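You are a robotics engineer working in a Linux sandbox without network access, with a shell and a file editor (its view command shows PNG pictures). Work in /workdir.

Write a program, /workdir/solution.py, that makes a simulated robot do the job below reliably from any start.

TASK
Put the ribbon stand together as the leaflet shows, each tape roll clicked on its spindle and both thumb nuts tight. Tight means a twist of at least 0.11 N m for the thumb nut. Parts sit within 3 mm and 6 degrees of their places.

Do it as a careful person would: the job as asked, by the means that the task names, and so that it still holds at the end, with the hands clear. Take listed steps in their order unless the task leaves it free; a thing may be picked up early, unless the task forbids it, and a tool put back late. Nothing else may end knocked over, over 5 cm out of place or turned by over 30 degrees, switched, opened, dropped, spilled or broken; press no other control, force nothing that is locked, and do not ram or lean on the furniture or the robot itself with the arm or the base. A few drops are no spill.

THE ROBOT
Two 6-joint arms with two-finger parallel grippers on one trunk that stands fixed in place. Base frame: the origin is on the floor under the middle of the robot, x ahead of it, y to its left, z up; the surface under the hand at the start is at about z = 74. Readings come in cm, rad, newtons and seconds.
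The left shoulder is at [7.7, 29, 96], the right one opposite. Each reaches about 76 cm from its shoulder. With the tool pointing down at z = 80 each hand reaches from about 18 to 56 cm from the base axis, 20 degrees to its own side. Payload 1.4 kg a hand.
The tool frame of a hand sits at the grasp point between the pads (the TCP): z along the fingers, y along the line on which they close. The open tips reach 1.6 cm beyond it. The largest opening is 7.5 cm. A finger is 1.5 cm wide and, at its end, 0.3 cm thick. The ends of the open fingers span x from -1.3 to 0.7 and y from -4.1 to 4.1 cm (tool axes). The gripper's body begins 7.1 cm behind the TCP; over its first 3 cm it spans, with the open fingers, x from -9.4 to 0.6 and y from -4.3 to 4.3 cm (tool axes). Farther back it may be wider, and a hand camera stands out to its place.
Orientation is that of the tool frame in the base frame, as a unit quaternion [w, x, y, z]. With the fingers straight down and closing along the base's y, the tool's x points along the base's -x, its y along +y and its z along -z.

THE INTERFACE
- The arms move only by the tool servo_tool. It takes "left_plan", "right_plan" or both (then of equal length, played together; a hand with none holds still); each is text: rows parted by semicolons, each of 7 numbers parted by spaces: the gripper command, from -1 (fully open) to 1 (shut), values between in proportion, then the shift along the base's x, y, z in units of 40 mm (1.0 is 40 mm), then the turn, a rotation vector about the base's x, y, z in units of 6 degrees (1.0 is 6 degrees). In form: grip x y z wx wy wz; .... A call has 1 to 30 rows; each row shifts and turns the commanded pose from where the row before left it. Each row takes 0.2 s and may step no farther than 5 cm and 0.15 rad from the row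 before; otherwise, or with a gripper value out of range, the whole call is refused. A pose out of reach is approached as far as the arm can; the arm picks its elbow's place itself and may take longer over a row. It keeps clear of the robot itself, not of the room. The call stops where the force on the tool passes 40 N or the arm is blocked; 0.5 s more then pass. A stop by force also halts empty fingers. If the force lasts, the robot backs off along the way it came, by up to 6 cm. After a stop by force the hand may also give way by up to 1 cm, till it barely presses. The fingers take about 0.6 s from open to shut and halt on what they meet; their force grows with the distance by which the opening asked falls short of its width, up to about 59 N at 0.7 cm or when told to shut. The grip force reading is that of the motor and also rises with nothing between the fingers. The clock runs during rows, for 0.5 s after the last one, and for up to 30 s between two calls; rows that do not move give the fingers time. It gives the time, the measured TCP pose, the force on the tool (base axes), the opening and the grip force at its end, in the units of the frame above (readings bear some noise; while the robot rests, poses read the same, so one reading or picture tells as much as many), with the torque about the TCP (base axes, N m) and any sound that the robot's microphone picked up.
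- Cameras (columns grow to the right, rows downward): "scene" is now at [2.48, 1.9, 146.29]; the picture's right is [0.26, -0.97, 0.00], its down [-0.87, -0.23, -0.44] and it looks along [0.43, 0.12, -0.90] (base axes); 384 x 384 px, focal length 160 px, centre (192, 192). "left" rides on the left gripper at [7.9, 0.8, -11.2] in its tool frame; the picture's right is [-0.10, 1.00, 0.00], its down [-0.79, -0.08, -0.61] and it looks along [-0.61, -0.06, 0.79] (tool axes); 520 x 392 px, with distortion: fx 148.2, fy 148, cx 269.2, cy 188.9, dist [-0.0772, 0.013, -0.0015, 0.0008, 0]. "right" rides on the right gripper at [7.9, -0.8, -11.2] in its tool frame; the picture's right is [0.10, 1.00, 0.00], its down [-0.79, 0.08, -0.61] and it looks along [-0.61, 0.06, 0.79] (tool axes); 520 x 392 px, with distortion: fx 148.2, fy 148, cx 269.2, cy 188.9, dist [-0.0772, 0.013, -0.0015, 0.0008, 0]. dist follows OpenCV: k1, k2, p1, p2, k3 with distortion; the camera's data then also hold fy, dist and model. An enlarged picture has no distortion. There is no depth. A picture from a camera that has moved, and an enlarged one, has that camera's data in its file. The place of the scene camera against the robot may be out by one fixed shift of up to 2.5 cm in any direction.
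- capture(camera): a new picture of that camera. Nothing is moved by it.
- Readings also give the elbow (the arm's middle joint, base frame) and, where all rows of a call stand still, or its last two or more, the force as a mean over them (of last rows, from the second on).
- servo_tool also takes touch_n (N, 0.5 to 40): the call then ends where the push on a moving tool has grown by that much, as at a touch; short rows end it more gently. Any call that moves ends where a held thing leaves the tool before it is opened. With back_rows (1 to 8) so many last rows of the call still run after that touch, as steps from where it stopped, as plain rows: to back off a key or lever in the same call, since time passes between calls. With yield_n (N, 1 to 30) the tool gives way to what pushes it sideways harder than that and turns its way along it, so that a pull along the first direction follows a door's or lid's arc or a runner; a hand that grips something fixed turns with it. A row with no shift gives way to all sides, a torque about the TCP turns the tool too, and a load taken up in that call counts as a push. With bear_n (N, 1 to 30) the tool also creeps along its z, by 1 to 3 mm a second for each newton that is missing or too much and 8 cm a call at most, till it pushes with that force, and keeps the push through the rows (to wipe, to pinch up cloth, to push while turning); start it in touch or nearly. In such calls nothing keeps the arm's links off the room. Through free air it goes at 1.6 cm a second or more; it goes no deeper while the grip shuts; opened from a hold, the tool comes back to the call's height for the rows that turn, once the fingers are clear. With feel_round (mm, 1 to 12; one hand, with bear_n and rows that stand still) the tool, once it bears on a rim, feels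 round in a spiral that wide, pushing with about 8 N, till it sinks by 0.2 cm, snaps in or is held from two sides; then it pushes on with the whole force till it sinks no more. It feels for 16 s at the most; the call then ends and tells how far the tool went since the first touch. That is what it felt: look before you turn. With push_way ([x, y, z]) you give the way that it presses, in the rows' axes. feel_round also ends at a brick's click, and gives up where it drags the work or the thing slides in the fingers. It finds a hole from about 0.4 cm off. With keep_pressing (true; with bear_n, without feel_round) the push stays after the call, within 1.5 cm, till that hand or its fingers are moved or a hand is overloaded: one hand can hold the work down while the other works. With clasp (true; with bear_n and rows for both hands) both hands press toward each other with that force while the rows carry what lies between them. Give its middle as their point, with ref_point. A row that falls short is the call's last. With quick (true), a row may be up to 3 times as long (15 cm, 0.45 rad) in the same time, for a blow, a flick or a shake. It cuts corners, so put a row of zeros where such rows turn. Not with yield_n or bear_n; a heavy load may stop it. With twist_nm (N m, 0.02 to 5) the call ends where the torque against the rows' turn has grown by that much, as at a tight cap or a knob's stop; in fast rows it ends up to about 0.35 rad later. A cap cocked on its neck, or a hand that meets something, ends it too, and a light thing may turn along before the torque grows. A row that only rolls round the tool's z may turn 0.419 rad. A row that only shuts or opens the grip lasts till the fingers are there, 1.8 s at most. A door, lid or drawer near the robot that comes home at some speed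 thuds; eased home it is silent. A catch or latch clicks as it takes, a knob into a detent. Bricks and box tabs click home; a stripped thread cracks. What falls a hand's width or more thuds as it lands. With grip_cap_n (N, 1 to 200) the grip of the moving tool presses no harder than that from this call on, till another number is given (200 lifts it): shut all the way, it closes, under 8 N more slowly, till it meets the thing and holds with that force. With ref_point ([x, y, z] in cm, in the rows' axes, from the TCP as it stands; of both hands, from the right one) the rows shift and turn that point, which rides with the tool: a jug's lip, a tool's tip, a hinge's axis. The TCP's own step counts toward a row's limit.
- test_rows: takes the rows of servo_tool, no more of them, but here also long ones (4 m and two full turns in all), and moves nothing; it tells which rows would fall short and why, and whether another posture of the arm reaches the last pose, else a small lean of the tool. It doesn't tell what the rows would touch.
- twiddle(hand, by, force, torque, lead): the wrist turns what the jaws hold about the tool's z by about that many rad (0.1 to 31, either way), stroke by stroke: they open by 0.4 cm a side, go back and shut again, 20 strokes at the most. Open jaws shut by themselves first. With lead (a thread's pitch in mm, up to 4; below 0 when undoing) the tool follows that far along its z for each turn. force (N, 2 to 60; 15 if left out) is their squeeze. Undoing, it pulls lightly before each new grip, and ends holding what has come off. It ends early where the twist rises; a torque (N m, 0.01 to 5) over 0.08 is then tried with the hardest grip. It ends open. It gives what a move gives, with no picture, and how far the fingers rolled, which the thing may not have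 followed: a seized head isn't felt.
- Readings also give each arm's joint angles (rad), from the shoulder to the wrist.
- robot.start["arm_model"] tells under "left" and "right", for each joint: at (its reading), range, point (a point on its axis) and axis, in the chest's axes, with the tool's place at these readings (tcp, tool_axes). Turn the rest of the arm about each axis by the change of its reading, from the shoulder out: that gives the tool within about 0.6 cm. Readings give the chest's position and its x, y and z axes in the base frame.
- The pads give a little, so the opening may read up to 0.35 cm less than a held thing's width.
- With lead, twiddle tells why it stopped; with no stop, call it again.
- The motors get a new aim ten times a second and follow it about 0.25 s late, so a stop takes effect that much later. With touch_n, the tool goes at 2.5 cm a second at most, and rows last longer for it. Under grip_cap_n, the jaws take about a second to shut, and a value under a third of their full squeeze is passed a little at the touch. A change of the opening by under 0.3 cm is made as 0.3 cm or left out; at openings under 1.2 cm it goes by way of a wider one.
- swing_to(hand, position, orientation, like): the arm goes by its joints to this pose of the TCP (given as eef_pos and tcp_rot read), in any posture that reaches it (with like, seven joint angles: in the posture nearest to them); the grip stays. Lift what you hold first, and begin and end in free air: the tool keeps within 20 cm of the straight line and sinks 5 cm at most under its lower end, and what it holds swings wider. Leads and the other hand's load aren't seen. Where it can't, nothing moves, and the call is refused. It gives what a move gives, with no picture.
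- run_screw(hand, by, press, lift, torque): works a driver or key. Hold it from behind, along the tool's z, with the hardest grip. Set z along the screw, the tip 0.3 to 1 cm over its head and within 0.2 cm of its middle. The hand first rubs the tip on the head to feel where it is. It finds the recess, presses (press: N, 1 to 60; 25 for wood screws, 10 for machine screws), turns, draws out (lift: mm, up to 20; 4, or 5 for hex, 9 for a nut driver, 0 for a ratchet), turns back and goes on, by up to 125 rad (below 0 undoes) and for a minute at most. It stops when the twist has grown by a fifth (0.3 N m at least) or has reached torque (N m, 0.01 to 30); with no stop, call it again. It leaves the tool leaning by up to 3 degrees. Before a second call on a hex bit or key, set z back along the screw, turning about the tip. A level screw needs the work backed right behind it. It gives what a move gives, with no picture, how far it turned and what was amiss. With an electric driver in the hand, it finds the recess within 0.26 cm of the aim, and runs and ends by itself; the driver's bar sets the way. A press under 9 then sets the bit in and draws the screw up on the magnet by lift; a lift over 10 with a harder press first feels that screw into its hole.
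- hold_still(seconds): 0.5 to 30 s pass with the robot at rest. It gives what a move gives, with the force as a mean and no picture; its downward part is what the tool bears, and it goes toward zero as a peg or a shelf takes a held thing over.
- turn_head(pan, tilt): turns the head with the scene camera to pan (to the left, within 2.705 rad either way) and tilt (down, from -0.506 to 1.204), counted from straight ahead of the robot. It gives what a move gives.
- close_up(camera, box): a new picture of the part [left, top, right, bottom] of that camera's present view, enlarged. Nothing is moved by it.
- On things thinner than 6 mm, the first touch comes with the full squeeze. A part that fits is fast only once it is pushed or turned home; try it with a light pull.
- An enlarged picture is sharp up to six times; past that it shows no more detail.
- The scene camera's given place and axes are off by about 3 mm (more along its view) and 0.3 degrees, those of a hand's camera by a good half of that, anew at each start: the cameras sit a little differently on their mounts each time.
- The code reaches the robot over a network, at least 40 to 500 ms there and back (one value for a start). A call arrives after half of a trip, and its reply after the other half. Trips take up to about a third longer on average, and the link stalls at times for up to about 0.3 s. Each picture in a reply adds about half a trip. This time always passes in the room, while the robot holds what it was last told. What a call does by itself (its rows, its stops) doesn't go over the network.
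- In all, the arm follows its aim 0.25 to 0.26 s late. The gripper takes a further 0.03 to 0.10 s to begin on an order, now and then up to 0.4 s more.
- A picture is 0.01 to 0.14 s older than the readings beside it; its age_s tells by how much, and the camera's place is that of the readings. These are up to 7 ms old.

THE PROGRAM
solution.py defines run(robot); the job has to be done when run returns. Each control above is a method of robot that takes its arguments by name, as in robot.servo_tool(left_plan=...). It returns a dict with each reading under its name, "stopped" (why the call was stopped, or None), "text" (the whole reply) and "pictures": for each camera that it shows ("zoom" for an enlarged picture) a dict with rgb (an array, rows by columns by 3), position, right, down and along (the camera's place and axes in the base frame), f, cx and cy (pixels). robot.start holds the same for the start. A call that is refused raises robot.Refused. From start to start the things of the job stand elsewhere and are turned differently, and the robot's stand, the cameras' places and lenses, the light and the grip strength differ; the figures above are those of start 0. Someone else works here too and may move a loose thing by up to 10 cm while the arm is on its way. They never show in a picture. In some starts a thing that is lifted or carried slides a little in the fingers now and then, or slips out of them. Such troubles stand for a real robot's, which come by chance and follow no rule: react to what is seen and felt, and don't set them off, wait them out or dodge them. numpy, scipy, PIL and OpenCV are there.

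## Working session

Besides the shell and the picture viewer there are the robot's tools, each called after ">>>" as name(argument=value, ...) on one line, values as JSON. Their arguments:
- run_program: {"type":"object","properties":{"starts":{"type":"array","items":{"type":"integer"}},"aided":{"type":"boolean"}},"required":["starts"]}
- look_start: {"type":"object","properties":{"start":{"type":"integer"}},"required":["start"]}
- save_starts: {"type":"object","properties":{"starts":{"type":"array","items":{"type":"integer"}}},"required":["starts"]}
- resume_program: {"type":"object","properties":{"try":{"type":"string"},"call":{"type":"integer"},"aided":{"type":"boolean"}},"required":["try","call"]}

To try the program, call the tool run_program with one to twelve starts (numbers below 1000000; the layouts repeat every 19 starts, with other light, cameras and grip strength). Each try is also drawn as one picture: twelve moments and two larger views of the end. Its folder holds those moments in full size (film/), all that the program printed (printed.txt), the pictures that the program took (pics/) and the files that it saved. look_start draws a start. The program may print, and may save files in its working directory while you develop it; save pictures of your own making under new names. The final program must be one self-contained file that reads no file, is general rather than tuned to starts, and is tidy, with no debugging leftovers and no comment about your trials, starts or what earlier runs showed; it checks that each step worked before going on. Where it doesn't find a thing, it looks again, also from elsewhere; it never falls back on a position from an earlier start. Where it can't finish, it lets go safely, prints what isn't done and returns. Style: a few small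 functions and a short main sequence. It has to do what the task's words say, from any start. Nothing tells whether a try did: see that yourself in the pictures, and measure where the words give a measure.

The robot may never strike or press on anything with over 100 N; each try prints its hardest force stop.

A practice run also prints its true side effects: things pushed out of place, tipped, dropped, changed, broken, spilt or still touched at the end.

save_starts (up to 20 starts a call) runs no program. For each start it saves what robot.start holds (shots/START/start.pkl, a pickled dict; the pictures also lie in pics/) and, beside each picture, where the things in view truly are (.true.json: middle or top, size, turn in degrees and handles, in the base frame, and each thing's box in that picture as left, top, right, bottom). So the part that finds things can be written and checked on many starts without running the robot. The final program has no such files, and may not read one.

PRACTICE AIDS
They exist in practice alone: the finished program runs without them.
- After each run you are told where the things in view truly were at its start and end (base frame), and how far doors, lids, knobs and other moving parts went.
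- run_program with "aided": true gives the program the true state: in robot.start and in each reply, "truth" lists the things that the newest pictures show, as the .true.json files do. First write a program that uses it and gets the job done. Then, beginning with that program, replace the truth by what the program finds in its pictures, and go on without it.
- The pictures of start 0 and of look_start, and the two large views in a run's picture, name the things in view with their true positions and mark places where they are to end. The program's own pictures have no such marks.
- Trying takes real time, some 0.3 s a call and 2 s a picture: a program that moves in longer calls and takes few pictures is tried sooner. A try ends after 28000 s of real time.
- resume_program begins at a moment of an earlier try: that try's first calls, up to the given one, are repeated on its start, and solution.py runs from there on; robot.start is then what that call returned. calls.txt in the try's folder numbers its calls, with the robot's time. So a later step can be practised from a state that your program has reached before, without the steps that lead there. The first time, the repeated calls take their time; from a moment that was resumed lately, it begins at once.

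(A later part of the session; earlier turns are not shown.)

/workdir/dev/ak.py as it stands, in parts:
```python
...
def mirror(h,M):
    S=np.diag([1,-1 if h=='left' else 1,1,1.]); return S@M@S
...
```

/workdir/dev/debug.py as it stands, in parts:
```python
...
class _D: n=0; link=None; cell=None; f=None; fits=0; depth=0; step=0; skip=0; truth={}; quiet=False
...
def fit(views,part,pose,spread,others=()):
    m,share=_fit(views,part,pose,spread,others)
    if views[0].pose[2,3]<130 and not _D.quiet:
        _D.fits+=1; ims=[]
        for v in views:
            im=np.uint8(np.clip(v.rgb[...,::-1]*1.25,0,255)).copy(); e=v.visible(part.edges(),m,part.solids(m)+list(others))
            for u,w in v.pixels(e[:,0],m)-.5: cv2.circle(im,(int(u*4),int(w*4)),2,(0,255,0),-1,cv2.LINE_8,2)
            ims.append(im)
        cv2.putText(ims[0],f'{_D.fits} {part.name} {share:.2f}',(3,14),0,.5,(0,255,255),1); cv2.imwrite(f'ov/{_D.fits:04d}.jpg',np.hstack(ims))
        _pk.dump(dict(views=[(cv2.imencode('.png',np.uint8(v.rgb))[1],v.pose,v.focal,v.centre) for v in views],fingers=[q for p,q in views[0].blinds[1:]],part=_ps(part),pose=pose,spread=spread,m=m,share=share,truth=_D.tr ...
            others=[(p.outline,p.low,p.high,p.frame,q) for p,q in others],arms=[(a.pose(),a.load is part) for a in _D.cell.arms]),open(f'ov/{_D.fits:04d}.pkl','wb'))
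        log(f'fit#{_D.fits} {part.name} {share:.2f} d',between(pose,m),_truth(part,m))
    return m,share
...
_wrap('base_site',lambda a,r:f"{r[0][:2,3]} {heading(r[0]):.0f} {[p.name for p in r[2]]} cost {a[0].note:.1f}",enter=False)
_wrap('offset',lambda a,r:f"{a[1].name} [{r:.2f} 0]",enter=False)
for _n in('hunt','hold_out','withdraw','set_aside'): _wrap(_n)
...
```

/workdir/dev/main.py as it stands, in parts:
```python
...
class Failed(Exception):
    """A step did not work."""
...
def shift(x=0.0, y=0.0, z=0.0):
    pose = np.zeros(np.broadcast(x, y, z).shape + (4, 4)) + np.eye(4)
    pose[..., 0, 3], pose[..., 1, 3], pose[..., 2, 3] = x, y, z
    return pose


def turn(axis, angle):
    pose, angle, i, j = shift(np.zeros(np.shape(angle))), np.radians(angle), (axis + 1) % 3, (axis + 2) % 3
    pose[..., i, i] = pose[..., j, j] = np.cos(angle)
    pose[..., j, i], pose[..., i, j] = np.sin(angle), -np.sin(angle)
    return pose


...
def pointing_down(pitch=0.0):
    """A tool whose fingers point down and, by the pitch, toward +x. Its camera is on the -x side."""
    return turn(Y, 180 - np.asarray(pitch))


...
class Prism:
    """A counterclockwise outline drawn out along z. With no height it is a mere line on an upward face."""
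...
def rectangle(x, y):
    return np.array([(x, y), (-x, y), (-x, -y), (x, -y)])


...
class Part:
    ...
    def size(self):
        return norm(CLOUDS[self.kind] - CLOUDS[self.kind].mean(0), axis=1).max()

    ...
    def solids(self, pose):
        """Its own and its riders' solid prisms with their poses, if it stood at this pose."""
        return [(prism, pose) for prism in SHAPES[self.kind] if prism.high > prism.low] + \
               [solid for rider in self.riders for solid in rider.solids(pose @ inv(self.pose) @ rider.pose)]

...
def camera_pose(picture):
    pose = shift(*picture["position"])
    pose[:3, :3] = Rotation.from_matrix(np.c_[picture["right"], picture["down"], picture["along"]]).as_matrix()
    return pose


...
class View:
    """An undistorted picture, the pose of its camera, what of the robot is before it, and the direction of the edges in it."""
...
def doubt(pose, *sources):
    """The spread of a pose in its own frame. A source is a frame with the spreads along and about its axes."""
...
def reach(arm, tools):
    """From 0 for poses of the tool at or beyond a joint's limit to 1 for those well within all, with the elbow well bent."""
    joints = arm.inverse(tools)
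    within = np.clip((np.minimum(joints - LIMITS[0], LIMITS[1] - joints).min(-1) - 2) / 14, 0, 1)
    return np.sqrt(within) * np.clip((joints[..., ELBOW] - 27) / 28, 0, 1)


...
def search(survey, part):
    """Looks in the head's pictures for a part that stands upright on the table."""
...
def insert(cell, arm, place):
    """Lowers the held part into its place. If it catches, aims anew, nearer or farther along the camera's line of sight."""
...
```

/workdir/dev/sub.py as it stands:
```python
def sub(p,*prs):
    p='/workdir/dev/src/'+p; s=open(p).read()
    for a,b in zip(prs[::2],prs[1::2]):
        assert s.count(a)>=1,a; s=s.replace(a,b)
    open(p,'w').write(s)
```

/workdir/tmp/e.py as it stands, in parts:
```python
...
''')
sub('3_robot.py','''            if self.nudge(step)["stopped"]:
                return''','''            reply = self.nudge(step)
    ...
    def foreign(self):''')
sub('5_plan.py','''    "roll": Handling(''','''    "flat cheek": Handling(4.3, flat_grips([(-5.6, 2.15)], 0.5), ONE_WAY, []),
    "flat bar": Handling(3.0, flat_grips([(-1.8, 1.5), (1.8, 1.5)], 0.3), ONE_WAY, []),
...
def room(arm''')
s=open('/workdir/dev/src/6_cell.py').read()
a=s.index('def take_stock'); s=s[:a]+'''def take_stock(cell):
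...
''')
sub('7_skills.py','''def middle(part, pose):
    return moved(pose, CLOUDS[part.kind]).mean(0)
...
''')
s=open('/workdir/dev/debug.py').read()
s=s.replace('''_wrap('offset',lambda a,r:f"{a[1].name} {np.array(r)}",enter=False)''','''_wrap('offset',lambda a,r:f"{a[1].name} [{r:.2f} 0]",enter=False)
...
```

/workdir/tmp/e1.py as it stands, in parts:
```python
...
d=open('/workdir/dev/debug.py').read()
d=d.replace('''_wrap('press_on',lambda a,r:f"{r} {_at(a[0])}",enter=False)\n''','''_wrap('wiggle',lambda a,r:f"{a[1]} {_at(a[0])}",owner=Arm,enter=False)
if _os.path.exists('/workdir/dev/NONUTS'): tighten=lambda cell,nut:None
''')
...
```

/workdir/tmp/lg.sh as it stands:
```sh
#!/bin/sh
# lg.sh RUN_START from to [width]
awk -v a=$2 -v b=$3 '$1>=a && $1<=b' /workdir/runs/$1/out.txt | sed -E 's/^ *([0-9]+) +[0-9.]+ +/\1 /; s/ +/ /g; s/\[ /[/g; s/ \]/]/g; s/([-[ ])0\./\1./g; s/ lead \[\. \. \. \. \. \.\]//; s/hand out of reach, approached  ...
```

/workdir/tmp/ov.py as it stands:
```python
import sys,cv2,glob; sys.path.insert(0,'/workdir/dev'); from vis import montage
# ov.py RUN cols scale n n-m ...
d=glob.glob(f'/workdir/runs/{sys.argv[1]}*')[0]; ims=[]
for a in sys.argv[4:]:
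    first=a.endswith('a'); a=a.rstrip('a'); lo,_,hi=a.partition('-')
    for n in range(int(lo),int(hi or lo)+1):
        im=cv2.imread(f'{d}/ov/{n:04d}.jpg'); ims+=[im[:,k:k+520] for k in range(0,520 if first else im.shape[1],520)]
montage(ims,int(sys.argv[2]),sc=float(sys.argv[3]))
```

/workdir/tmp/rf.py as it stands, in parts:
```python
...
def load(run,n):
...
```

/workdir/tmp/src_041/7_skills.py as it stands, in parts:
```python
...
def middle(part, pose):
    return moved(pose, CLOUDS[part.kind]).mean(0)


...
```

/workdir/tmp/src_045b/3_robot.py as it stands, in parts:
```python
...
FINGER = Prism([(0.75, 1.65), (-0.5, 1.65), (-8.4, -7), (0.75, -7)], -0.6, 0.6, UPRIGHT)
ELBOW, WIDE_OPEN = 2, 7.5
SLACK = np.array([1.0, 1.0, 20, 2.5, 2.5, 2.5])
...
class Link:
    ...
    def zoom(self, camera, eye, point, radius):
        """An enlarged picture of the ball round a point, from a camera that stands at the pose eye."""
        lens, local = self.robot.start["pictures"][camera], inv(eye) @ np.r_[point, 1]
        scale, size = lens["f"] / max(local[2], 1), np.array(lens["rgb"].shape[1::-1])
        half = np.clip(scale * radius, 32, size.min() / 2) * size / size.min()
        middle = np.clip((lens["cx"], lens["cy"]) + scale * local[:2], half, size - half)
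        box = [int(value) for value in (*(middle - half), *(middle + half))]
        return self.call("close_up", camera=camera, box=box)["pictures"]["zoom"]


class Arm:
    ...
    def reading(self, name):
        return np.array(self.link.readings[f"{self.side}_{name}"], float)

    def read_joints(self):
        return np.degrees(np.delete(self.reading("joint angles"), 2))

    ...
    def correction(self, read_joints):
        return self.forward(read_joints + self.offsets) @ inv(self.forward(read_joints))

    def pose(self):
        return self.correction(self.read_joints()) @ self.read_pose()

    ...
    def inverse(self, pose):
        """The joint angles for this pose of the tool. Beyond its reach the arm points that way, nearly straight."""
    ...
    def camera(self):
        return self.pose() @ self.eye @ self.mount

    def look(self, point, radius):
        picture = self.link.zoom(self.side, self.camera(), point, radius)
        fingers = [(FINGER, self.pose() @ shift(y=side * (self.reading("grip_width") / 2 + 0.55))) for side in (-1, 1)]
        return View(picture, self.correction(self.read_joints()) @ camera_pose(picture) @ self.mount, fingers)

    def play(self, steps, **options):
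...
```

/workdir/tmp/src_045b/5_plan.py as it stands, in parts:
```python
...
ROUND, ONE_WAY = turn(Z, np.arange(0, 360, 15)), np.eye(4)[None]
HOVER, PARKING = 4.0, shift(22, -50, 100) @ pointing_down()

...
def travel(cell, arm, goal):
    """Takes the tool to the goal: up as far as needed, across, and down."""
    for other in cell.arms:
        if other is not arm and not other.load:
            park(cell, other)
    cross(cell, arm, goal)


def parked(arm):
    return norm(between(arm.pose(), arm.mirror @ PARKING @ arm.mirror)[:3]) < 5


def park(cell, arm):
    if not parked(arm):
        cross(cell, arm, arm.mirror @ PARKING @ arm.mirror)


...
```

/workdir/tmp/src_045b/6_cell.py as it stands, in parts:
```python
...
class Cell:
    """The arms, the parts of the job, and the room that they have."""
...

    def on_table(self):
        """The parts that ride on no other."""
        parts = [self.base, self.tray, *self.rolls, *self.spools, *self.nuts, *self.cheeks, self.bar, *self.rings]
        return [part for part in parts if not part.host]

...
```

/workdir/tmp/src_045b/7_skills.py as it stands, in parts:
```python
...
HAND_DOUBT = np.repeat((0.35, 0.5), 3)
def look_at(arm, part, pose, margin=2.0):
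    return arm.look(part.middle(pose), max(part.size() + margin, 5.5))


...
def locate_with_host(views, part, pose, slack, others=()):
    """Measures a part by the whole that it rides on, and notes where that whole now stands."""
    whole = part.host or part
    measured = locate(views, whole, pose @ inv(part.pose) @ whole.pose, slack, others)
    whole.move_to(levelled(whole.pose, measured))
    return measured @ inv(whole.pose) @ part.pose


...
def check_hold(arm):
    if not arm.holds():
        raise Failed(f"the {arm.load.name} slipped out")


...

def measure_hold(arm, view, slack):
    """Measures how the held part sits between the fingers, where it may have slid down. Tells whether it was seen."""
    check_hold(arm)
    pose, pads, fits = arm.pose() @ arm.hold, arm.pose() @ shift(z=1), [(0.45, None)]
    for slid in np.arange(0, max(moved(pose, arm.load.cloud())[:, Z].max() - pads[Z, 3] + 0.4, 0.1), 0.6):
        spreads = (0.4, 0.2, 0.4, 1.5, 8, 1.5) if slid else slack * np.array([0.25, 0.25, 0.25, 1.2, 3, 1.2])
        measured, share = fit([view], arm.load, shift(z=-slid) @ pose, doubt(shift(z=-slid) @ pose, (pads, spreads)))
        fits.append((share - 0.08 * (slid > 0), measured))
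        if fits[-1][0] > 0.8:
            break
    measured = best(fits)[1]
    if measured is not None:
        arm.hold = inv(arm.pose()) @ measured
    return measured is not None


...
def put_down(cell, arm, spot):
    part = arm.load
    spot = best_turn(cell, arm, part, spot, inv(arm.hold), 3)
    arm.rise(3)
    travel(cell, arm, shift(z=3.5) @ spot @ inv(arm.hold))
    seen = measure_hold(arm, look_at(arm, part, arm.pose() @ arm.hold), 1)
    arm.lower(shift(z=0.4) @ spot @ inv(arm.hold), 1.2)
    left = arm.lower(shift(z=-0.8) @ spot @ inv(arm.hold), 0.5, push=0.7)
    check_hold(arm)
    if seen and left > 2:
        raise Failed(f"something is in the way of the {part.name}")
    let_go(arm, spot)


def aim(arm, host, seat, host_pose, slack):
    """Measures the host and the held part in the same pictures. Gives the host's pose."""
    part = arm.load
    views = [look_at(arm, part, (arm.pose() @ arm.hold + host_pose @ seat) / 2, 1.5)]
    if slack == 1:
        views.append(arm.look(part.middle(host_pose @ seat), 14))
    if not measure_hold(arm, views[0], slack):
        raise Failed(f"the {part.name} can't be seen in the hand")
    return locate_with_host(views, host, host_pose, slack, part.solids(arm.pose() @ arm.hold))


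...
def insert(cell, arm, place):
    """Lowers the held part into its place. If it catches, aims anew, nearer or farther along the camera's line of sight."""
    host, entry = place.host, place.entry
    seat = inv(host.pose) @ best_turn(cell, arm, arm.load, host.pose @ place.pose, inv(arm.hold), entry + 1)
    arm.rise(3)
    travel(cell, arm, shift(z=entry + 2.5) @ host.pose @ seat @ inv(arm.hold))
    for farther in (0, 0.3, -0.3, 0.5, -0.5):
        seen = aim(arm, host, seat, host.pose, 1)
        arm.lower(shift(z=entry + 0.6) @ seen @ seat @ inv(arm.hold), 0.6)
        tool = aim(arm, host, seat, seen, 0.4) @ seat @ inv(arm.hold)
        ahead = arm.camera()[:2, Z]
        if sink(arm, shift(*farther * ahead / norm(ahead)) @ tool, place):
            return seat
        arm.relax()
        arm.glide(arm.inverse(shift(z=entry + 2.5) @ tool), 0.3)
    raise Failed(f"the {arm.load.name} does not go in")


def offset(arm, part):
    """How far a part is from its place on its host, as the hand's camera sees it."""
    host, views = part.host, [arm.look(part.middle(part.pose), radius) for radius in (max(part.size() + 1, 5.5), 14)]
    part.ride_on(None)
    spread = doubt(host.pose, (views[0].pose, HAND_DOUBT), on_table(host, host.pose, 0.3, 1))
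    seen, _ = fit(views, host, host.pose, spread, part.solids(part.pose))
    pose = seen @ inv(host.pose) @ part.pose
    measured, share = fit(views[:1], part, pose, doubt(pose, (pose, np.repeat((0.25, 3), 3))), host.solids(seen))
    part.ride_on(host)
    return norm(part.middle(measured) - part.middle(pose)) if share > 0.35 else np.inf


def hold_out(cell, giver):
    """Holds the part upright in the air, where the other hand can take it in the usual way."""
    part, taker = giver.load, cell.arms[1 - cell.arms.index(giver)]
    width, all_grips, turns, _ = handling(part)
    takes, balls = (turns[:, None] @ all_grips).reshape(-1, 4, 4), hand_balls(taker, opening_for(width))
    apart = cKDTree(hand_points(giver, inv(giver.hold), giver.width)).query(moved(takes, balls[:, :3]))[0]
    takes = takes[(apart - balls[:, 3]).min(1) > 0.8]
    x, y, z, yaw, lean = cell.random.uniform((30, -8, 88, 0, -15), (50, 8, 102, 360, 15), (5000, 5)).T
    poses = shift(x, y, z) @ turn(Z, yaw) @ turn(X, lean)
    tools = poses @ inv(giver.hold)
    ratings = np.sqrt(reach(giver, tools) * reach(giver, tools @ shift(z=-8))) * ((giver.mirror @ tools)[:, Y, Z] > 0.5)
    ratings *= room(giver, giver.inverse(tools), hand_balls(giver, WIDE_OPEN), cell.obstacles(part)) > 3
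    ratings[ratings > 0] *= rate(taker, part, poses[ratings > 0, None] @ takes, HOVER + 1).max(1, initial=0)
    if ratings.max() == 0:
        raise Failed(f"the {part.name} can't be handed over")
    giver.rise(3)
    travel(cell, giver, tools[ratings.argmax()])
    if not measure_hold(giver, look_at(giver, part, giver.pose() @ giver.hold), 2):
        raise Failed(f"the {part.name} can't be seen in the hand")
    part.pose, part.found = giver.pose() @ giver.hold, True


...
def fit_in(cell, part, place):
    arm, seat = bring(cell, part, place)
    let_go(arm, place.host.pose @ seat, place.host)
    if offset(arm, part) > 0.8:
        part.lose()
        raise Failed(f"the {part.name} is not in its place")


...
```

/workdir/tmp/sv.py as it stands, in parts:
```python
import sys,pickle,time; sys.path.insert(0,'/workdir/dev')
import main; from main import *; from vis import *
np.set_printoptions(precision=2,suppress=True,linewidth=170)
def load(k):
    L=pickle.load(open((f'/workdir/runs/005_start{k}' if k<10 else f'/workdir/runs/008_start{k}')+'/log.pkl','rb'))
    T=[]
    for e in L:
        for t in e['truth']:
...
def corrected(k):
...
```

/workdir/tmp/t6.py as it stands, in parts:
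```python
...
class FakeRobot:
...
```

```bash
cd /workdir; sh tmp/lg.sh 047_start524 80 141 190; echo; sh tmp/lg.sh 047_start524 223 359 150 | grep -v "cross\|fit#.*base" | head -60
```

```text
80 take_stock [9] base[40.5 6.3] tray[38.1 -20.] red roll[35.8 24.3] green roll[27.9 .] pink spool[65.5 33.6] gold spool[48.6 24.3] purple spool[30.2 15.3] teal spool[58.6 1.2] nut 1[46.5 34
80 ===== 4 install cheek 1 real 117
80 route [0] cheek 1 left spot None [.89 1. .23] None
80 pick left cheek 1 
84 cross [4] left err [.07 .02 .15 -.23 .12 .05] q [55. 64. 46. 37. 122. 39.]
86 fit#13 tray .74 d [-.29 -.08 .21 -.23 .47 -.02] 
92 lower [6] left -.27 err [.12 -.04 .27 -.14 -.14 .11] F[.2 -.5 .7] lead [-.2 . -.1 -.2 .1 -.5]
93 fit#14 cheek 1 .91 d [.05 -.02 .03 -.04 -.4 .19] 
97 lower [4] left -.09 err [.11 -.04 .09 .21 -.06 .05] F[.2 .9 .5] lead [-.1 .1 -.3 .4 . -.2]
99 pick [19] [46.16 -15.55 79.08] yaw -5 tilt 45 F[-.7 .6 .3] w .94
99 insert left 
105 cross [4] left err [.05 -.1 -.37 .37 .1 .18] q [23. 10. 140. -14. 102. 13.]
107 fit#15 cheek 1 .81 d [.06 -.1 -.09 -.35 .62 -.29] 
107 fit#16 base .79 d [.15 -.02 -.22 .44 .05 .43] 
111 lower [4] left -.14 err [.08 -.07 .14 -.12 -.09 -.22] F[-2.4 .3 .2] lead [-.1 -. .1 -.3 .5 .2]
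112 fit#17 cheek 1 .78 d [-.11 .15 -.05 .49 .01 -.01] 
112 fit#18 cheek 1 .80 d [-.08 .15 .33 .28 1.79 .18] 
112 fit#19 cheek 1 .82 d [-.46 .16 -.04 .89 12.01 .14] 
112 fit#20 cheek 1 .98 d [-.52 -.01 .44 2.34 13.05 -1.94] 
112 SLID cheek 1 [-.5 -. -1.4 2.3 13.1 -1.9]
112 fit#21 base .87 d [. .04 -.03 -.08 .17 .12] 
112 lower [0] left -.62 err [-.46 .17 .62 -2.55 -12.96 1.86] F[-2.4 .3 .2] lead [-.1 -. .1 -.3 .5 .2]
117 lower [5] left .10 err [-.36 .11 -.12 .57 1.63 .25] F[-4.3 .9 8.9] lead [-.3 .4 -.4 .1 1. 1.2]
121 fit#22 cheek 1 .70 d [-.77 .28 .37 -1.26 4.82 1.49] 
121 fit#23 cheek 1 .73 d [-.52 .22 1.16 -.92 2.35 .99] 
121 fit#24 cheek 1 .74 d [-.88 .25 1.1 .09 9.05 .88] 
121 SLID cheek 1 [-.8 .3 .4 -1.3 4.8 1.5]
121 fit#25 base .82 d [.04 -. -.21 .18 .21 .27] 
124 lower [3] left .05 err [.01 -.1 -.05 -.39 -.25 -.33] F[. -.4 2.1] lead [-.2 -.1 -.4 .2 . -.9]
125 fit#26 cheek 1 .86 d [.16 -.07 .42 -.12 -3.7 .23] 
125 fit#27 base .79 d [-.1 -.18 -.09 -.22 -.06 -.3] 
130 lower [5] left -.11 err [.02 .01 .11 .22 -.45 -.16] F[-1.2 .6 .7] lead [-.1 -. -.2 -.2 -.3 -.4]
133 lower [3] left 1.74 err [-.7 .13 -1.76 .86 2.35 -.6] F[. -1.3 .2] lead [-.2 .3 -.4 .7 .7 -.9]
134 wiggle [1] .7 [42.21 17.27 79.91] yaw -4 tilt 61 F[2. .1 -2.5]
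137 lower [3] left 1.10 err [-.83 -.01 -1.12 .17 2.87 -.53] F[-.7 .6 -2.4] lead [-.3 .1 -.4 .3 .6 -.7]
141 fit#28 base .80 d [.05 .11 -.28 .11 .2 .16] 
141 fit#29 cheek 1 .60 d [.77 -. .25 .52 -3.07 -.73] 
141 offset [2] cheek 1 [.69 0]
141 ===== 5 install cheek 2 real 192
141 route [0] cheek 2 right spot None [.89 .55 .26] None
141 pick right cheek 2 

223 fit#50 cheek 3 .82 d [-.05 -.03 .07 -.3 .58 -.08] 
223 offset [2] cheek 3 [.09 0]
223 ===== 7 install bar 1 real 270
223 route [0] bar 1 right spot None [.99 .66 .53] None
223 pick right bar 1 
229 fit#51 tray .81 d [-.2 -.11 -.18 -.25 .23 -.18] 
232 lower [3] left .06 err [.03 -.01 -.06 .33 -.06 .19] F[-1.5 -1.1 .3] lead [. -. . -.1 .3 -.2]
233 fit#52 bar 1 .90 d [-. .08 .15 .13 -.19 .56] 
235 lower [2] left -.05 err [.07 -.04 .05 .04 -.22 .18] F[.6 .3 1.1] lead [-. .1 .1 . -.1 .2]
236 pick [13] [36.83 -22.29 78.32] yaw 85 tilt 20 F[.4 -1. 1.6] w .49
236 insert right 
244 fit#53 bar 1 .92 d [-.07 .12 -.08 -.06 -.03 -.22] 
247 lower [3] left -.04 err [-.05 -.03 .04 .09 .22 .28] F[1.4 .7 .5] lead [.1 .1 .4 .8 .2 .5]
248 fit#55 bar 1 .94 d [-.01 -.04 . .08 .3 .19] 
255 lower [7] left -.40 err [.08 .13 .4 .15 -.15 .11] F[.6 1.4 1.] lead [.1 -. .2 .2 -.2 .2]
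259 lower [4] left 1.79 err [-.09 -.05 -1.88 -.58 .29 .21] F[1. 2.5 .5] lead [-. -.2 -.4 -.7 .2 .5]
260 wiggle [1] .7 [36.04 12.22 83.1] yaw 85 tilt 22 F[-.9 -3.3 1.6]
262 lower [2] left 1.75 err [-.12 -.02 -1.87 -.56 .29 .13] F[2.6 3.3 .8] lead [-.1 -.2 -.4 -.7 .6 .5]
263 wiggle [1] 1.1 [36. 12.17 83.08] yaw 85 tilt 22 F[-2.1 -3.2 1.6]
265 lower [2] left 1.76 err [-. .04 -1.92 -.43 -.19 .04] F[2.4 2.2 .4] lead [. -.2 -.4 -.6 .4 .4]
268 fit#57 bar 1 .84 d [.06 -.26 .2 -.51 .18 .03] 
271 lower [3] left -.13 err [.12 .02 .13 -.05 .25 .17] F[.9 2.3 -.1] lead [-.1 .1 .1 .1 -.2 -.1]
272 fit#59 bar 1 .90 d [-.12 .16 .01 1.12 .12 .95] 
282 lower [10] left .33 err [-.05 .13 -.52 .45 -.14 .06] F[3.2 4.8 .9] lead [-.3 -.1 -.5 -.3 .3 .]
285 lower [3] left 2.97 err [-.09 -.31 -3.03 -1.36 .47 .1] F[.4 .2 -1.2] lead [-.3 -.2 -.3 -.7 .7 -.1]
286 wiggle [1] .7 [35.87 13.06 84.17] yaw 84 tilt 22 F[-1.3 -1.3 .6]
288 lower [2] left 2.89 err [-.2 -.52 -3.03 -1.75 .61 -.19] F[.4 .8 .7] lead [-.4 -.3 -.4 -.9 .8 -.1]
289 wiggle [1] 1.1 [35.86 13.15 84.13] yaw 85 tilt 22 F[-4.8 -7.1 -.4]
291 lower [2] left 2.89 err [-.14 -.65 -2.97 -2. .7 -.09] F[1.1 -.1 .5] lead [-.3 -.5 -.4 -.9 .8 -.3]
295 fit#61 bar 1 .95 d [.07 .06 -.11 -.68 -.14 -1.07] 
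298 lower [3] left .06 err [.01 .07 -.06 .06 -.03 -.03] F[-.7 .2 .7] lead [-. .1 -.4 .4 .4 .3]
299 fit#63 bar 1 .98 d [-.05 .06 -.06 . .07 1.1] 
303 lower [4] left .05 err [-.06 -.02 -.05 -.33 .22 .07] F[1.4 1.7 .1] lead [-.1 -. -.3 -.3 .2 -.2]
307 lower [4] left 1.80 err [.01 .11 -1.98 -.1 -.23 .22] F[-4.1 -4.7 -1.1] lead [-.1 -.1 -.5 -.2 .3 .2]
308 wiggle [1] .7 [35.9 11.71 83.16] yaw 84 tilt 22 F[-1. -1.6 .1]
310 lower [2] left 1.79 err [.11 .07 -2.01 -.03 -.28 .05] F[.4 .2 -.4] lead [.1 -.1 -.5 -.3 .1 -.]
311 wiggle [1] 1.1 [35.96 11.74 83.14] yaw 84 tilt 21 F[-2.7 -2.1 -.4]
313 lower [2] left 1.77 err [. -.01 -1.9 -.25 -.04 .1] F[-.4 -.2 -.3] lead [-. -.2 -.4 -.4 .5 -.2]
316 fit#65 bar 1 .97 d [.08 .07 -.05 .52 -.43 -1.1] 
320 lower [4] left -.11 err [.03 -.06 .11 .07 -.02 -.2] F[1.8 2.9 -.2] lead [-.2 -. -.4 -.2 .2 .5]
321 fit#67 bar 1 .83 d [-.09 -.02 -.04 -.23 .06 1.34] 
329 lower [8] left .18 err [.11 .04 -.19 .06 .07 -.02] F[-2.7 -3.7 -.3] lead [.1 -.2 -.3 -.5 -. .1]
332 lower [3] left 2.85 err [-.03 .02 -3.17 -.12 .03 .23] F[-2.4 -2. -.5] lead [.1 -.1 -.6 -.6 .1 .3]
333 wiggle [1] .7 [36.01 12.58 83.82] yaw 84 tilt 21 F[-1.8 -3.2 -.5]
336 lower [3] left 2.09 err [-.25 -.21 -2.19 -1.01 .38 -.02] F[.5 .5 -.9] lead [-.4 -.3 -.4 -.9 .8 -.2]
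337 wiggle [1] 1.1 [36. 12.75 83.45] yaw 84 tilt 22 F[-2.5 -1.7 .9]
339 lower [2] left 2.05 err [-.21 -.03 -2.18 -.4 .58 .] F[-1.9 -2.2 -1.2] lead [-.3 -.3 -.4 -.5 .8 -.1]
342 fit#69 bar 1 .88 d [-. -.03 .08 .22 .26 -.23] 
346 lower [4] left -.51 err [.14 .05 .51 .27 -.29 -.32] F[-3.3 -4.2 .] lead [.2 -.1 -.5 -.4 -.4 .2]
347 fit#71 bar 1 .92 d [.02 .05 -.04 .26 -.3 .13] 
348 lower [1] left -.25 err [-.06 -.2 .25 .2 .29 -.54] F[5.7 6.7 .1] lead [.2 -.2 -.1 -.2 -.1 -.1]
351 lower [3] left 1.98 err [-. -.5 -2.15 -1.14 .15 -.12] F[-2.9 -4.9 -1.1] lead [. -.4 -.4 -.7 .3 -.5]
352 wiggle [1] .7 [35.9 11.88 83.28] yaw 83 tilt 21 F[-.7 -2.8 -.4]
355 lower [3] left 1.15 err [-.11 -.31 -1.28 -.83 -.04 -.16] F[1.9 2.6 -1.4] lead [-.2 -.4 -.4 -.7 .5 -.1]
359 fit#74 bar 1 .94 d [.19 -.04 .18 .55 -4.67 -.62] 
359 offset [2] bar 1 [.19 0]
359 ===== 8 install red roll real 456
359 route [0] red roll left spot None [.76 .9 .49] None
359 pick left red roll 
```

```bash
cd /workdir; python3 tmp/ov.py 047_start524 3 0.66 15 17 20 22 26 29; sh tmp/lg.sh 047_start523 143 210 170 | grep -v "cross\|fit#.*base"
```

```text
143 take_stock [10] base[38.3 11.7] tray[48.6 -24.1] red roll[31.5 -.3] green roll[32.5 -10.] pink spool[58.8 19.4] gold spool[35.6 42.2] purple spool[43.3 28.7] teal spo
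143 ===== 4 install cheek 1 real 196
143 route [0] cheek 1 right spot None [.82 1. .3] None
143 pick right cheek 1 
146 fit#16 tray .72 d [.07 -.01 -.05 .01 .21 -.06] 
150 lower [4] left -.12 err [.03 -.03 .12 .01 .28 .06] F[1.1 1.1 .7] lead [-.1 -.3 .1 -.1 .2 .2]
151 fit#17 cheek 1 .86 d [.42 -.09 -.09 .13 .27 -.3] 
156 lower [5] left -.12 err [-.01 .07 .12 .11 .29 .12] F[.3 .6 .6] lead [-. -.1 .1 -. -.2 .3]
157 pick [14] [57.32 -19.32 78.76] yaw -4 tilt 45 F[.8 .3 .8] w .92
157 insert right 
165 fit#18 cheek 1 .82 d [-.44 -.37 .01 .51 -.68 -.23] 
165 SLID cheek 1 [-.4 -.4 . .5 -.7 -.2]
171 lower [6] left -.01 err [-.06 -.07 .01 -.15 .11 -.01] F[-.5 .3 .3] lead [-.2 -.1 .2 -.3 .5 .3]
172 fit#20 cheek 1 .86 d [.02 .04 -.01 -.13 -.06 -.] 
180 lower [8] left -.05 err [-.06 -.14 .05 -.26 .21 .14] F[-.6 .3 1.] lead [-.2 -.1 .1 -.2 .3 .1]
186 lower [6] left 1.73 err [-.39 -.2 -1.79 -.78 1.52 .04] F[.2 2.4 .5] lead [-.4 -.4 -.4 -.9 1.3 .4]
187 wiggle [1] .7 [36.18 22.93 81.05] yaw 16 tilt 47 F[-1.2 -3. 1.1]
189 lower [2] left 1.72 err [-.83 -.33 -1.8 -1.7 2.51 .13] F[2. 6.4 .] lead [-.6 -.3 -.4 -.9 1.1 .6]
190 wiggle [1] 1.1 [36.29 22.96 81.] yaw 16 tilt 48 F[-.1 -3.7 1.9]
192 lower [2] left 1.71 err [-.91 -.38 -1.74 -2.34 3.65 .1] F[-.6 -1.6 .9] lead [-.5 -.3 -.3 -1. 1.1 .6]
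197 fit#22 cheek 1 .82 d [-.04 -.03 .01 -.27 .01 .13] 
201 lower [4] left .07 err [.03 .03 -.07 .29 -.24 .03] F[.2 -.8 -1.2] lead [. . -.4 .2 -.3 -.]
202 fit#24 cheek 1 .78 d [. .02 .03 .43 .11 -.12] 
202 fit#25 cheek 1 .80 d [-. .03 .62 .37 .14 -.1] 
202 fit#26 cheek 1 .86 d [-.46 .06 .35 -3.87 9.2 1.92] 
202 fit#27 cheek 1 .74 d [-.06 .12 .66 -4.07 8.91 .83] 
202 fit#28 cheek 1 .93 d [-.37 .09 1.48 -4.04 9.06 1.91] 
202 SLID cheek 1 [-.4 .1 -.9 -4. 9.1 1.9]
202 lower [0] left -.16 err [-.01 -.22 .16 4.31 -9.45 -2.06] F[.2 -.8 -1.2] lead [. . -.4 .2 -.3 -.]
206 lower [4] left .54 err [.03 -.14 -.62 .22 -1.13 .11] F[1.4 4.7 -.5] lead [-. -.3 -.4 .4 .5 -.4]
210 fit#31 cheek 1 .77 d [.12 .01 .43 .28 -2.28 -1.02] 
210 offset [2] cheek 1 [.39 0]
210 ===== 5 install cheek 2 real 270
210 route [0] cheek 2 right spot None [.82 .55 .28] None
210 pick right cheek 2 
```

View /workdir/tmp/a.png

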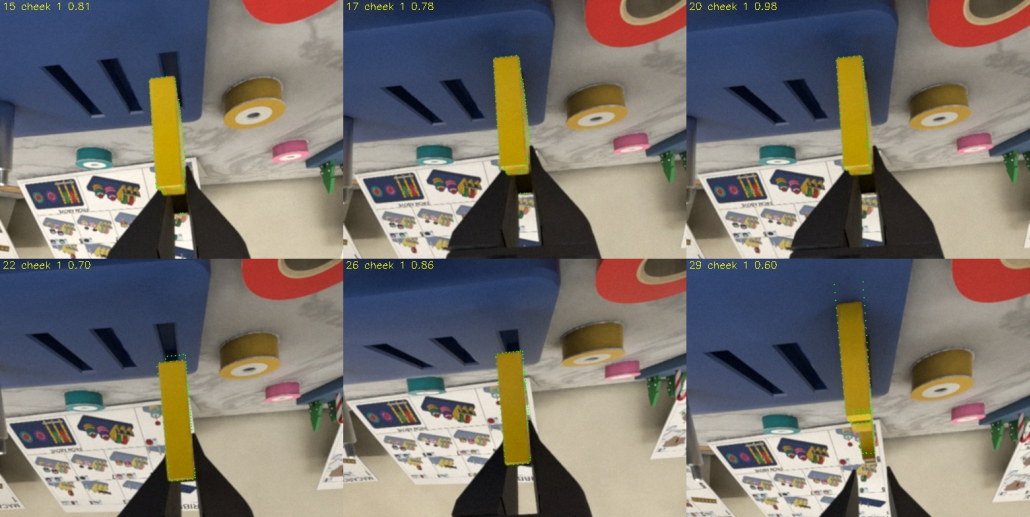

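```bash
cd /workdir; python3 - <<'P'
import glob,re
for f in sorted(glob.glob('runs/04[1-7]*/out.txt')):
    L=open(f).read().split('\n')
    for i,l in enumerate(L):
        if 'SLID' in l:
            v=[float(x) for x in re.findall(r'-?[\d.]+',l.split('[')[1])]
            sh=[];j=i-1
            while 'fit#' in L[j] and 'base' not in L[j]: sh.insert(0,re.search(r' (\d\.\d\d) d',L[j]).group(1)); j-=1
            if abs(v[2])>.6: print(f[5:-8],l.split()[0],' '.join(l.split()[3:5]),v,sh,L[i-1].split('err')[-1] if 'err' in L[i-1] else '')
P
sh tmp/lg.sh 047_start513 344 392 150 | grep -v "fit#.*base"; sh tmp/lg.sh 047_start513 690 704 150
```

```text
041_start404 204 cheek 2 [0.5, -0.1, -2.0, -0.8, -4.0, 0.3] ['0.49', '0.74', '0.81', '0.75', '0.83']  [-0.71 -0.35  0.07]
041_start404 251 cheek 3 [0.1, -0.0, -0.7, 0.7, -4.5, 0.7] ['0.59', '0.78', '0.76', '0.77', '0.61', '0.62']  [-0.28 -0.45 -1.61]
041_start406 236 cheek 3 [0.3, 0.2, -1.2, -0.1, -7.3, 0.3] ['0.65', '0.86', '0.88', '0.79', '0.72']  [ 1.14  1.52 -0.83]
041_start409 184 cheek 2 [0.0, -0.1, -1.1, -5.9, 6.0, -0.6] ['0.72', '0.83', '0.80', '0.72', '0.76', '0.37']  [ 0.59 -0.1  -2.21]
044_start1 579 bar 1 [-0.6, -0.5, 1.4, -5.1, 7.5, -0.8] ['0.85']  [0.57 0.43 0.72]
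044_start1 603 bar 1 [-0.0, -0.2, 0.7, -7.0, 4.6, -0.7] ['0.48', '0.40', '0.42', '0.42']  [ 0.88 -0.05 -1.3 ]
044_start3 215 cheek 2 [-0.3, -1.4, -1.3, 0.7, 0.6, 0.5] ['0.42', '0.62', '0.79', '0.74', '0.75']  [-0.17  0.78 -0.24]
045_start11 182 cheek 2 [0.5, 0.4, -2.4, 0.7, -3.0, -1.5] ['0.52', '0.53', '0.79', '0.83', '0.80', '0.60']  [-0.24 -2.59  0.4 ]
046_start505 162 cheek 1 [-0.7, 0.1, -1.2, 2.3, 14.0, -0.1] ['0.77', '0.77', '0.92']  [ 0.65 -1.27 -1.31]
047_start515 435 bar 1 [-0.7, 0.2, -0.7, 2.5, 6.9, 0.0] ['0.71', '0.80'] 
047_start519 398 red roll [0.1, -0.0, -1.7, -2.3, 0.2, -0.7] ['0.90'] 
047_start523 202 cheek 1 [-0.4, 0.1, -0.9, -4.0, 9.1, 1.9] ['0.78', '0.80', '0.86', '0.74', '0.93'] 
047_start524 112 cheek 1 [-0.5, -0.0, -1.4, 2.3, 13.1, -1.9] ['0.78', '0.80', '0.82', '0.98'] 
344 lower [7] left .95 err [.13 .13 -1.04 .44 -.33 .14] F[. . 2.7] lead [.1 .3 -.4 .8 -.2 .1]
348 fit#89 red roll .90 d [-.01 -.06 .03 .22 -.13 .04] 
348 offset [2] red roll [.07 0]
348 ===== 9 install green roll real 460
348 route [0] green roll right spot None [.57 .93 .45] None
348 pick right green roll 
350 cross [2] left err [-.46 -.02 .08 .36 .36 -.31] q [-44. 4. 96. 80. 90. -44.]
351 cross [1] right err [-.15 -.07 -.19 -.34 .52 -.06] q [50. 42. 95. 62. 77. 33.]
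352 fit#90 green roll .09 d [.02 .23 -.52 .02 .04 -.02] 
352 fit#91 green roll .08 d [.01 .24 -.62 -.03 .07 .] 
352 FAILED the green roll is not where it was 
352 recover 
354 take_stock 
356 cross [2] right err [-.39 -.11 -.19 -.08 .47 -.34] q [-44. 3. 96. 80. 90. -44.]
363 hunt green roll
364 cross [1] right err [.27 .09 -.15 .52 -.3 .73] q [2. -28. 141. 49. 60. -57.]
366 cross [1] right err [.11 -.08 -.03 -.67 -.57 -.68] q [51. 34. 70. 80. 92. -38.]
368 cross [1] right err [-.08 -.24 .17 .51 -.47 -.55] q [26. 21. 91. 77. 86. 24.]
370 cross [1] right err [-.03 .33 -.17 -.41 .27 .29] q [64. 33. 80. 72. 112. 104.]
372 cross [1] right err [.02 -.36 .21 .28 -.49 -.21] q [13. 14. 96. 68. 70. -83.]
375 cross [1] right err [.03 .05 -.21 -.31 .07 -.34] q [-14. -21. 142. 51. 61. -72.]
378 cross [1] right err [-.23 -.11 -.13 .4 .47 .2] q [50. 31. 78. 77. 87. 31.]
381 cross [1] right err [.12 .06 .27 .25 -.07 -.52] q [22. 5. 110. 70. 84. 56.]
383 fit#92 green roll .99 d [-. -. . . -. -.] 
383 fit#93 green roll .90 d [. . . . -. -.] 
383 fit#94 green roll .99 d [. . -. -. . .] 
383 fit#95 green roll .95 d [-. -. . . . .] 
383 RECOG green roll q [1.9 1.9 1.9 1.7] #92 [19. -11.7 75.] tilt 1
383 take_stock [29] base[40.3 14.8] tray[41.2 -16.2] green roll[19. -11.7] pink spool[34.7 44.9] gold spool[25.6 34.] purple spool[54.5 37.2] teal spo
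383 route [0] green roll right spot None [.54 .93 .46] None
383 pick right green roll 
384 cross [1] right err [-.14 -. -.22 -.22 .3 1.05] q [40. 16. 131. 40. 82. 48.]
385 fit#96 green roll .98 d [-.32 .06 -.19 .05 .48 .04] 
389 lower [4] left -.05 err [-.05 -.09 .05 -.09 .1 -.07] F[.7 .3 .1] lead [-. -. . -.1 -. -.6]
390 fit#97 green roll .00 d [. . . . . .] 
390 fit#98 green roll .00 d [. . . . . .] 
390 FAILED the green roll is not where it was 
390 recover 
392 take_stock 
692 fit#147 base .72 d [-.16 .19 .06 -.22 .81 -.36] 
692 fit#148 gold spool .98 d [.04 -.04 -.06 -.2 -1.06 1.02] 
692 offset [2] gold spool [.07 0]
692 ===== 12 install ring 1 real 1015
692 route [0] ring 1 left spot None [1. .53 .53] None
692 pick left ring 1 
696 cross [4] left err [-.16 .19 -.54 .14 .48 -.21] q [55. 52. 62. 66. 90. 81.]
698 fit#149 tray .62 d [-.15 .05 .24 -.15 .77 -.11] 
701 lower [3] left -.07 err [.16 -.08 .07 -.36 -.26 .24] F[-.4 1.4 1.1] lead [.2 -. -.2 -.1 .3 -.1]
702 fit#150 ring 1 .39 d [.48 -.48 -.37 -.04 .02 -.06] 
702 fit#151 ring 1 .33 d [.32 -.61 .37 .09 -.21 -.02] 
702 FAILED the ring 1 is not where it was 
702 recover 
704 take_stock 
```

```bash
cd /workdir; cp -r dev/src tmp/src_047; python3 - <<'P'
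import sys; sys.path.insert(0,'dev')
from sub import sub
sub('3_robot.py','''ELBOW, WIDE''','''GRIPPER_BODY = Prism(rectangle(5, 4.3) - (4.4, 0), -20, -7)
ELBOW, WIDE''',
'''    def look(self, point, radius):
        picture = self.link.zoom(self.side, self.camera(), point, radius)
        fingers = [(FINGER, self.pose() @ shift(y=side * (self.reading("grip_width") / 2 + 0.55))) for side in (-1, 1)]
        return View(picture, self.correction(self.read_joints()) @ camera_pose(picture) @ self.mount, fingers)
''','''    def fingers(self):
        return [(FINGER, self.pose() @ shift(y=side * (self.reading("grip_width") / 2 + 0.55))) for side in (-1, 1)]

    def look(self, point, radius):
        picture = self.link.zoom(self.side, self.camera(), point, radius)
        return View(picture, self.correction(self.read_joints()) @ camera_pose(picture) @ self.mount, self.fingers())
''')
sub('5_plan.py','shift(22, -50, 100) @ pointing_down()','shift(22, -50, 100) @ turn(Z, 45) @ pointing_down()',
'''    for other in cell.arms:
        if other is not arm and not other.load:
            park(cell, other)
''','''    if not cell.other(arm).load:
        park(cell, cell.other(arm))
''',
'''[:3]) < 5
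''','''/ np.repeat((1, 3), 3)) < 5
''')
sub('6_cell.py','''    def on_table(self):''','''    def other(self, arm):
        return self.arms[1 - self.arms.index(arm)]

    def on_table(self):''')
sub('7_skills.py','cell.arms[1 - cell.arms.index(giver)]','cell.other(giver)',
'''def measure_hold(arm, view, slack):''','''def side_views(cell, arm, whole, pose, point, others):
    """What the parked hand's camera sees of this point. The picture is aligned by a whole that stands at this pose."""
    view = cell.other(arm).look(point, 14)
    view.blinds += [*arm.fingers(), (GRIPPER_BODY, arm.pose())]
    measured, share = fit([view], whole, pose, doubt(pose, (view.pose, 1.5 * HAND_DOUBT)), others)
    view.pose = pose @ inv(measured) @ view.pose
    view.blinds += whole.solids(pose)
    return [view] if share > 0.5 else []


def measure_hold(arm, views, slack):''',
'fit([view], arm.load, shift(z=-slid)','fit(views, arm.load, shift(z=-slid)',
'if fits[-1][0] > 0.8:','if fits[-1][0] > 0.75:',
'measure_hold(arm, look_at(arm, part, arm.pose() @ arm.hold), 1)','measure_hold(arm, [look_at(arm, part, arm.pose() @ arm.hold)], 1)',
'measure_hold(giver, look_at(giver, part, giver.pose() @ giver.hold), 2)','measure_hold(giver, [look_at(giver, part, giver.pose() @ giver.hold)], 2)',
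'''def aim(arm, host, seat, host_pose, slack):
    """Measures the host and the held part in the same pictures. Gives the host's pose."""
    part = arm.load
    views = [look_at(arm, part, (arm.pose() @ arm.hold + host_pose @ seat) / 2, 1.5)]
    if slack == 1:
        views.append(arm.look(part.middle(host_pose @ seat), 14))
    if not measure_hold(arm, views[0], slack):
        raise Failed(f"the {part.name} can't be seen in the hand")
    return locate_with_host(views, host, host_pose, slack, part.solids(arm.pose() @ arm.hold))
''','''def aim(cell, arm, host, seat, host_pose, slack):
    """Measures the host and the held part in the same pictures, from both hands. Gives the host's pose."""
    check_hold(arm)
    part, held, whole = arm.load, arm.pose() @ arm.hold, host.host or host
    views = [look_at(arm, part, (held + host_pose @ seat) / 2, 1.5)]
    if slack == 1:
        views.append(arm.look(part.middle(host_pose @ seat), 14))
    seen = locate_with_host(views, host, host_pose, slack, part.solids(held))
    views[1:] = side_views(cell, arm, whole, seen @ inv(host.pose) @ whole.pose, held[:3, 3], part.solids(held))
    if not measure_hold(arm, views, slack):
        raise Failed(f"the {part.name} can't be seen in the hand")
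    return seen
''',
'seen = aim(arm, host,','seen = aim(cell, arm, host,','tool = aim(arm, host,','tool = aim(cell, arm, host,',
'''def offset(arm, part):
    """How far a part is from its place on its host, as the hand's camera sees it."""''','''def offset(cell, arm, part):
    """How far a part is from its place on its host, as both hands' cameras see it."""''',
'''    measured, share = fit(views[:1], part, pose, doubt(pose, (pose, np.repeat((0.25, 3), 3))), host.solids(seen))
''','''    views[1:] = side_views(cell, arm, host, seen, part.middle(pose), part.solids(pose))
    measured, share = fit(views, part, pose, doubt(pose, (pose, np.repeat((0.35, 3.5), 3))), host.solids(seen))
''','offset(arm, part) > 0.8','offset(cell, arm, part) > 0.8')
P
grep -n "norm(between(arm.pose(), arm.mirror" dev/src/5_plan.py
sed -i 's/f"{a\[1\].name} \[{r:.2f} 0\]"/f"{a[2].name} [{r:.2f} 0]"/' dev/debug.py
python3 - <<'P'
s=open('/workdir/dev/debug.py').read()
s=s.replace("cv2.imwrite(f'ov/{_D.fits:04d}.jpg',np.hstack(ims))","cv2.imwrite(f'ov/{_D.fits:04d}.jpg',np.hstack(ims))")
s=s.replace("fingers=[q for p,q in views[0].blinds[1:]],part=","fingers=[q for p,q in views[0].blinds[1:3]],blinds=[[(p.outline,p.low,p.high,p.frame,q) for p,q in v.blinds] for v in views],part=")
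open('/workdir/dev/debug.py','w').write(s)
P
sh dev/build.sh 9; cd tmp; python3 - <<'P'
from t6 import *
c=Cell(FakeRobot(0))
for a in c.arms:
    T=a.mirror@PARKING@a.mirror; print(a.inverse(T).round()); C=T@a.eye
    for p in ((40,20,80),(40,-10,80),(30,-25,77),(28,10,80),(50,10,80)):
        l=inv(C)@np.r_[p,1]; print(p,(l[:2]/l[2]).round(2),norm(l[:3]).round(),end=' ')
    print()
P
cat ov.py
```

```text
186:    return norm(between(arm.pose(), arm.mirror @ PARKING @ arm.mirror)/ np.repeat((1, 3), 3)) < 5
[-41.  -4. 104.  80.  90. -86.]
(40, 20, 80) [-0.11  0.28] 53.0 (40, -10, 80) [-0.38  0.5 ] 77.0 (30, -25, 77) [-0.59  0.5 ] 89.0 (28, 10, 80) [-0.41  0.29] 57.0 (50, 10, 80) [-0.07  0.43] 65.0 
[-41.  -4. 104.  80.  90. -86.]
(40, 20, 80) [0.44 0.56] 85.0 (40, -10, 80) [0.21 0.37] 60.0 (30, -25, 77) [0.21 0.1 ] 48.0 (28, 10, 80) [0.55 0.45] 74.0 (50, 10, 80) [0.24 0.55] 80.0 
import sys,cv2,glob; sys.path.insert(0,'/workdir/dev'); from vis import montage
# ov.py RUN cols scale n n-m ...
d=glob.glob(f'/workdir/runs/{sys.argv[1]}*')[0]; ims=[]
for a in sys.argv[4:]:
    first=a.endswith('a'); a=a.rstrip('a'); lo,_,hi=a.partition('-')
    for n in range(int(lo),int(hi or lo)+1):
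        im=cv2.imread(f'{d}/ov/{n:04d}.jpg'); ims+=[im[:,k:k+520] for k in range(0,520 if first else im.shape[1],520)]
montage(ims,int(sys.argv[2]),sc=float(sys.argv[3]))
```

```bash
cd /workdir/tmp; python3 - <<'P'
from t6 import *
c=Cell(FakeRobot(0)); a=c.arms[1]
for x,y,z,yaw,p in((22,-50,100,0,0),(25,-45,108,55,35),(28,-44,106,50,35),(28,-44,106,60,40),(26,-46,104,55,30)):
    T=shift(x,y,z)@turn(Z,yaw)@pointing_down(p); print(a.inverse(T).round(),reach(a,T)); C=T@a.eye; print(C[:3,3].round())
    for p in ((40,20,80),(40,-10,80),(30,-25,77),(28,10,80),(50,10,80)):
        l=inv(C)@np.r_[p,1]; print((l[:2]/l[2]).round(2),norm(l[:3]).round(),end=' ')
    print()
P
cp ../start0/pics/000_right.png a.png
```

```text
[-44.   3.  97.  80.  90. -44.] 0.6530790872740964
[ 14. -51. 111.]
[1.52 0.15] 82.0 [0.89 0.1 ] 57.0 [ 0.63 -0.17] 46.0 [ 1.6  -0.09] 70.0 [1.13 0.28] 77.0 
[ -52.    3.   80.  109.   57. -110.] 0.0
[ 18. -56. 113.]
[ 0.26 -0.09] 86.0 [ 0.11 -0.27] 60.0 [ 0.18 -0.57] 49.0 [ 0.39 -0.16] 74.0 [ 0.1  -0.11] 80.0 
[-46.   1.  87.  97.  55. -97.] 0.0
[ 20. -54. 111.]
[ 0.37 -0.08] 83.0 [ 0.21 -0.27] 57.0 [ 0.29 -0.6 ] 46.0 [ 0.52 -0.17] 72.0 [ 0.19 -0.1 ] 77.0 
[ -48.    6.   83.  106.   52. -113.] 0.0
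[ 22. -56. 110.]
[ 0.23 -0.14] 83.0 [ 0.1  -0.33] 57.0 [ 0.22 -0.66] 46.0 [ 0.37 -0.21] 72.0 [ 0.07 -0.17] 77.0 
[ -49.    1.   90.   97.   61. -106.] 0.0
[ 20. -57. 110.]
[0.27 0.03] 85.0 [ 0.12 -0.14] 59.0 [ 0.2  -0.41] 47.0 [ 0.4  -0.04] 73.0 [0.11 0.01] 79.0 
```

View /workdir/tmp/a.png

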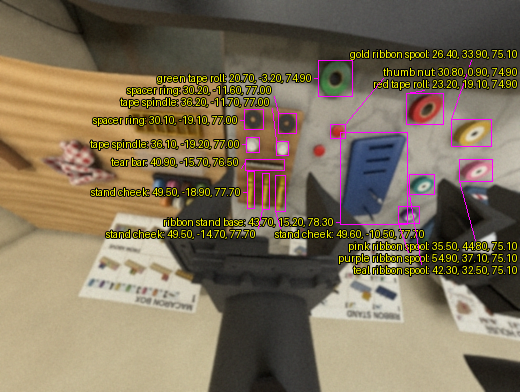

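```bash
cd /workdir; python3 - <<'P'
import pickle
for k in (0,5,11):
  s=pickle.load(open(f'/workdir/shots/{k}/start.pkl','rb'))
  for c,p in s['pictures'].items(): print(c,{k:v for k,v in p.items() if k not in('rgb','position','right','down','along')})
import sys; sys.path.insert(0,'dev')
from sub import sub
sub('5_plan.py','turn(Z, 45) @','turn(Z, 12) @','''/ np.repeat((1, 3), 3)) < 5''','''[:3]) < 5''')
sub('3_robot.py','''        scale, size = lens["f"] / max(local[2], 1), np.array(lens["rgb"].shape[1::-1])
        half = np.clip(scale * radius, 32, size.min() / 2) * size / size.min()
        middle = np.clip((lens["cx"], lens["cy"]) + scale * local[:2], half, size - half)
''','''        scale, size = lens["f"] / max(local[2], 1), np.array(lens["rgb"].shape[1::-1])
        half = np.clip(scale * radius, 32, size.min() / 2) * size / size.min()
        bent = np.polyval([*lens.get("dist", (0, 0))[1::-1], 1], min(norm(scale * local[:2] / lens["f"]), 2) ** 2)
        middle = np.clip((lens["cx"], lens["cy"]) + scale * bent * local[:2], half, size - half)
''')
P
sh dev/build.sh 8
```

```text
scene {'f': 159.6, 'cx': 192.0, 'cy': 192.0, 'age_s': 0.047}
right {'f': 148.2, 'cx': 269.2, 'cy': 188.9, 'fy': 148.0, 'dist': array([-0.0772,  0.013 , -0.0015,  0.0008,  0.    ]), 'model': 'radial', 'age_s': 0.031}
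left {'f': 148.2, 'cx': 269.2, 'cy': 188.9, 'fy': 148.0, 'dist': array([-0.0772,  0.013 , -0.0015,  0.0008,  0.    ]), 'model': 'radial', 'age_s': 0.05}
scene {'f': 147.0, 'cx': 192.0, 'cy': 192.0, 'age_s': 0.037}
right {'f': 148.2, 'cx': 269.2, 'cy': 188.9, 'fy': 148.0, 'dist': array([-0.0772,  0.013 , -0.0015,  0.0008,  0.    ]), 'model': 'radial', 'age_s': 0.032}
left {'f': 148.2, 'cx': 269.2, 'cy': 188.9, 'fy': 148.0, 'dist': array([-0.0772,  0.013 , -0.0015,  0.0008,  0.    ]), 'model': 'radial', 'age_s': 0.022}
scene {'f': 172.8, 'cx': 192.0, 'cy': 192.0, 'age_s': 0.084}
right {'f': 148.2, 'cx': 269.2, 'cy': 188.9, 'fy': 148.0, 'dist': array([-0.0772,  0.013 , -0.0015,  0.0008,  0.    ]), 'model': 'radial', 'age_s': 0.102}
left {'f': 148.2, 'cx': 269.2, 'cy': 188.9, 'fy': 148.0, 'dist': array([-0.0772,  0.013 , -0.0015,  0.0008,  0.    ]), 'model': 'radial', 'age_s': 0.091}
```

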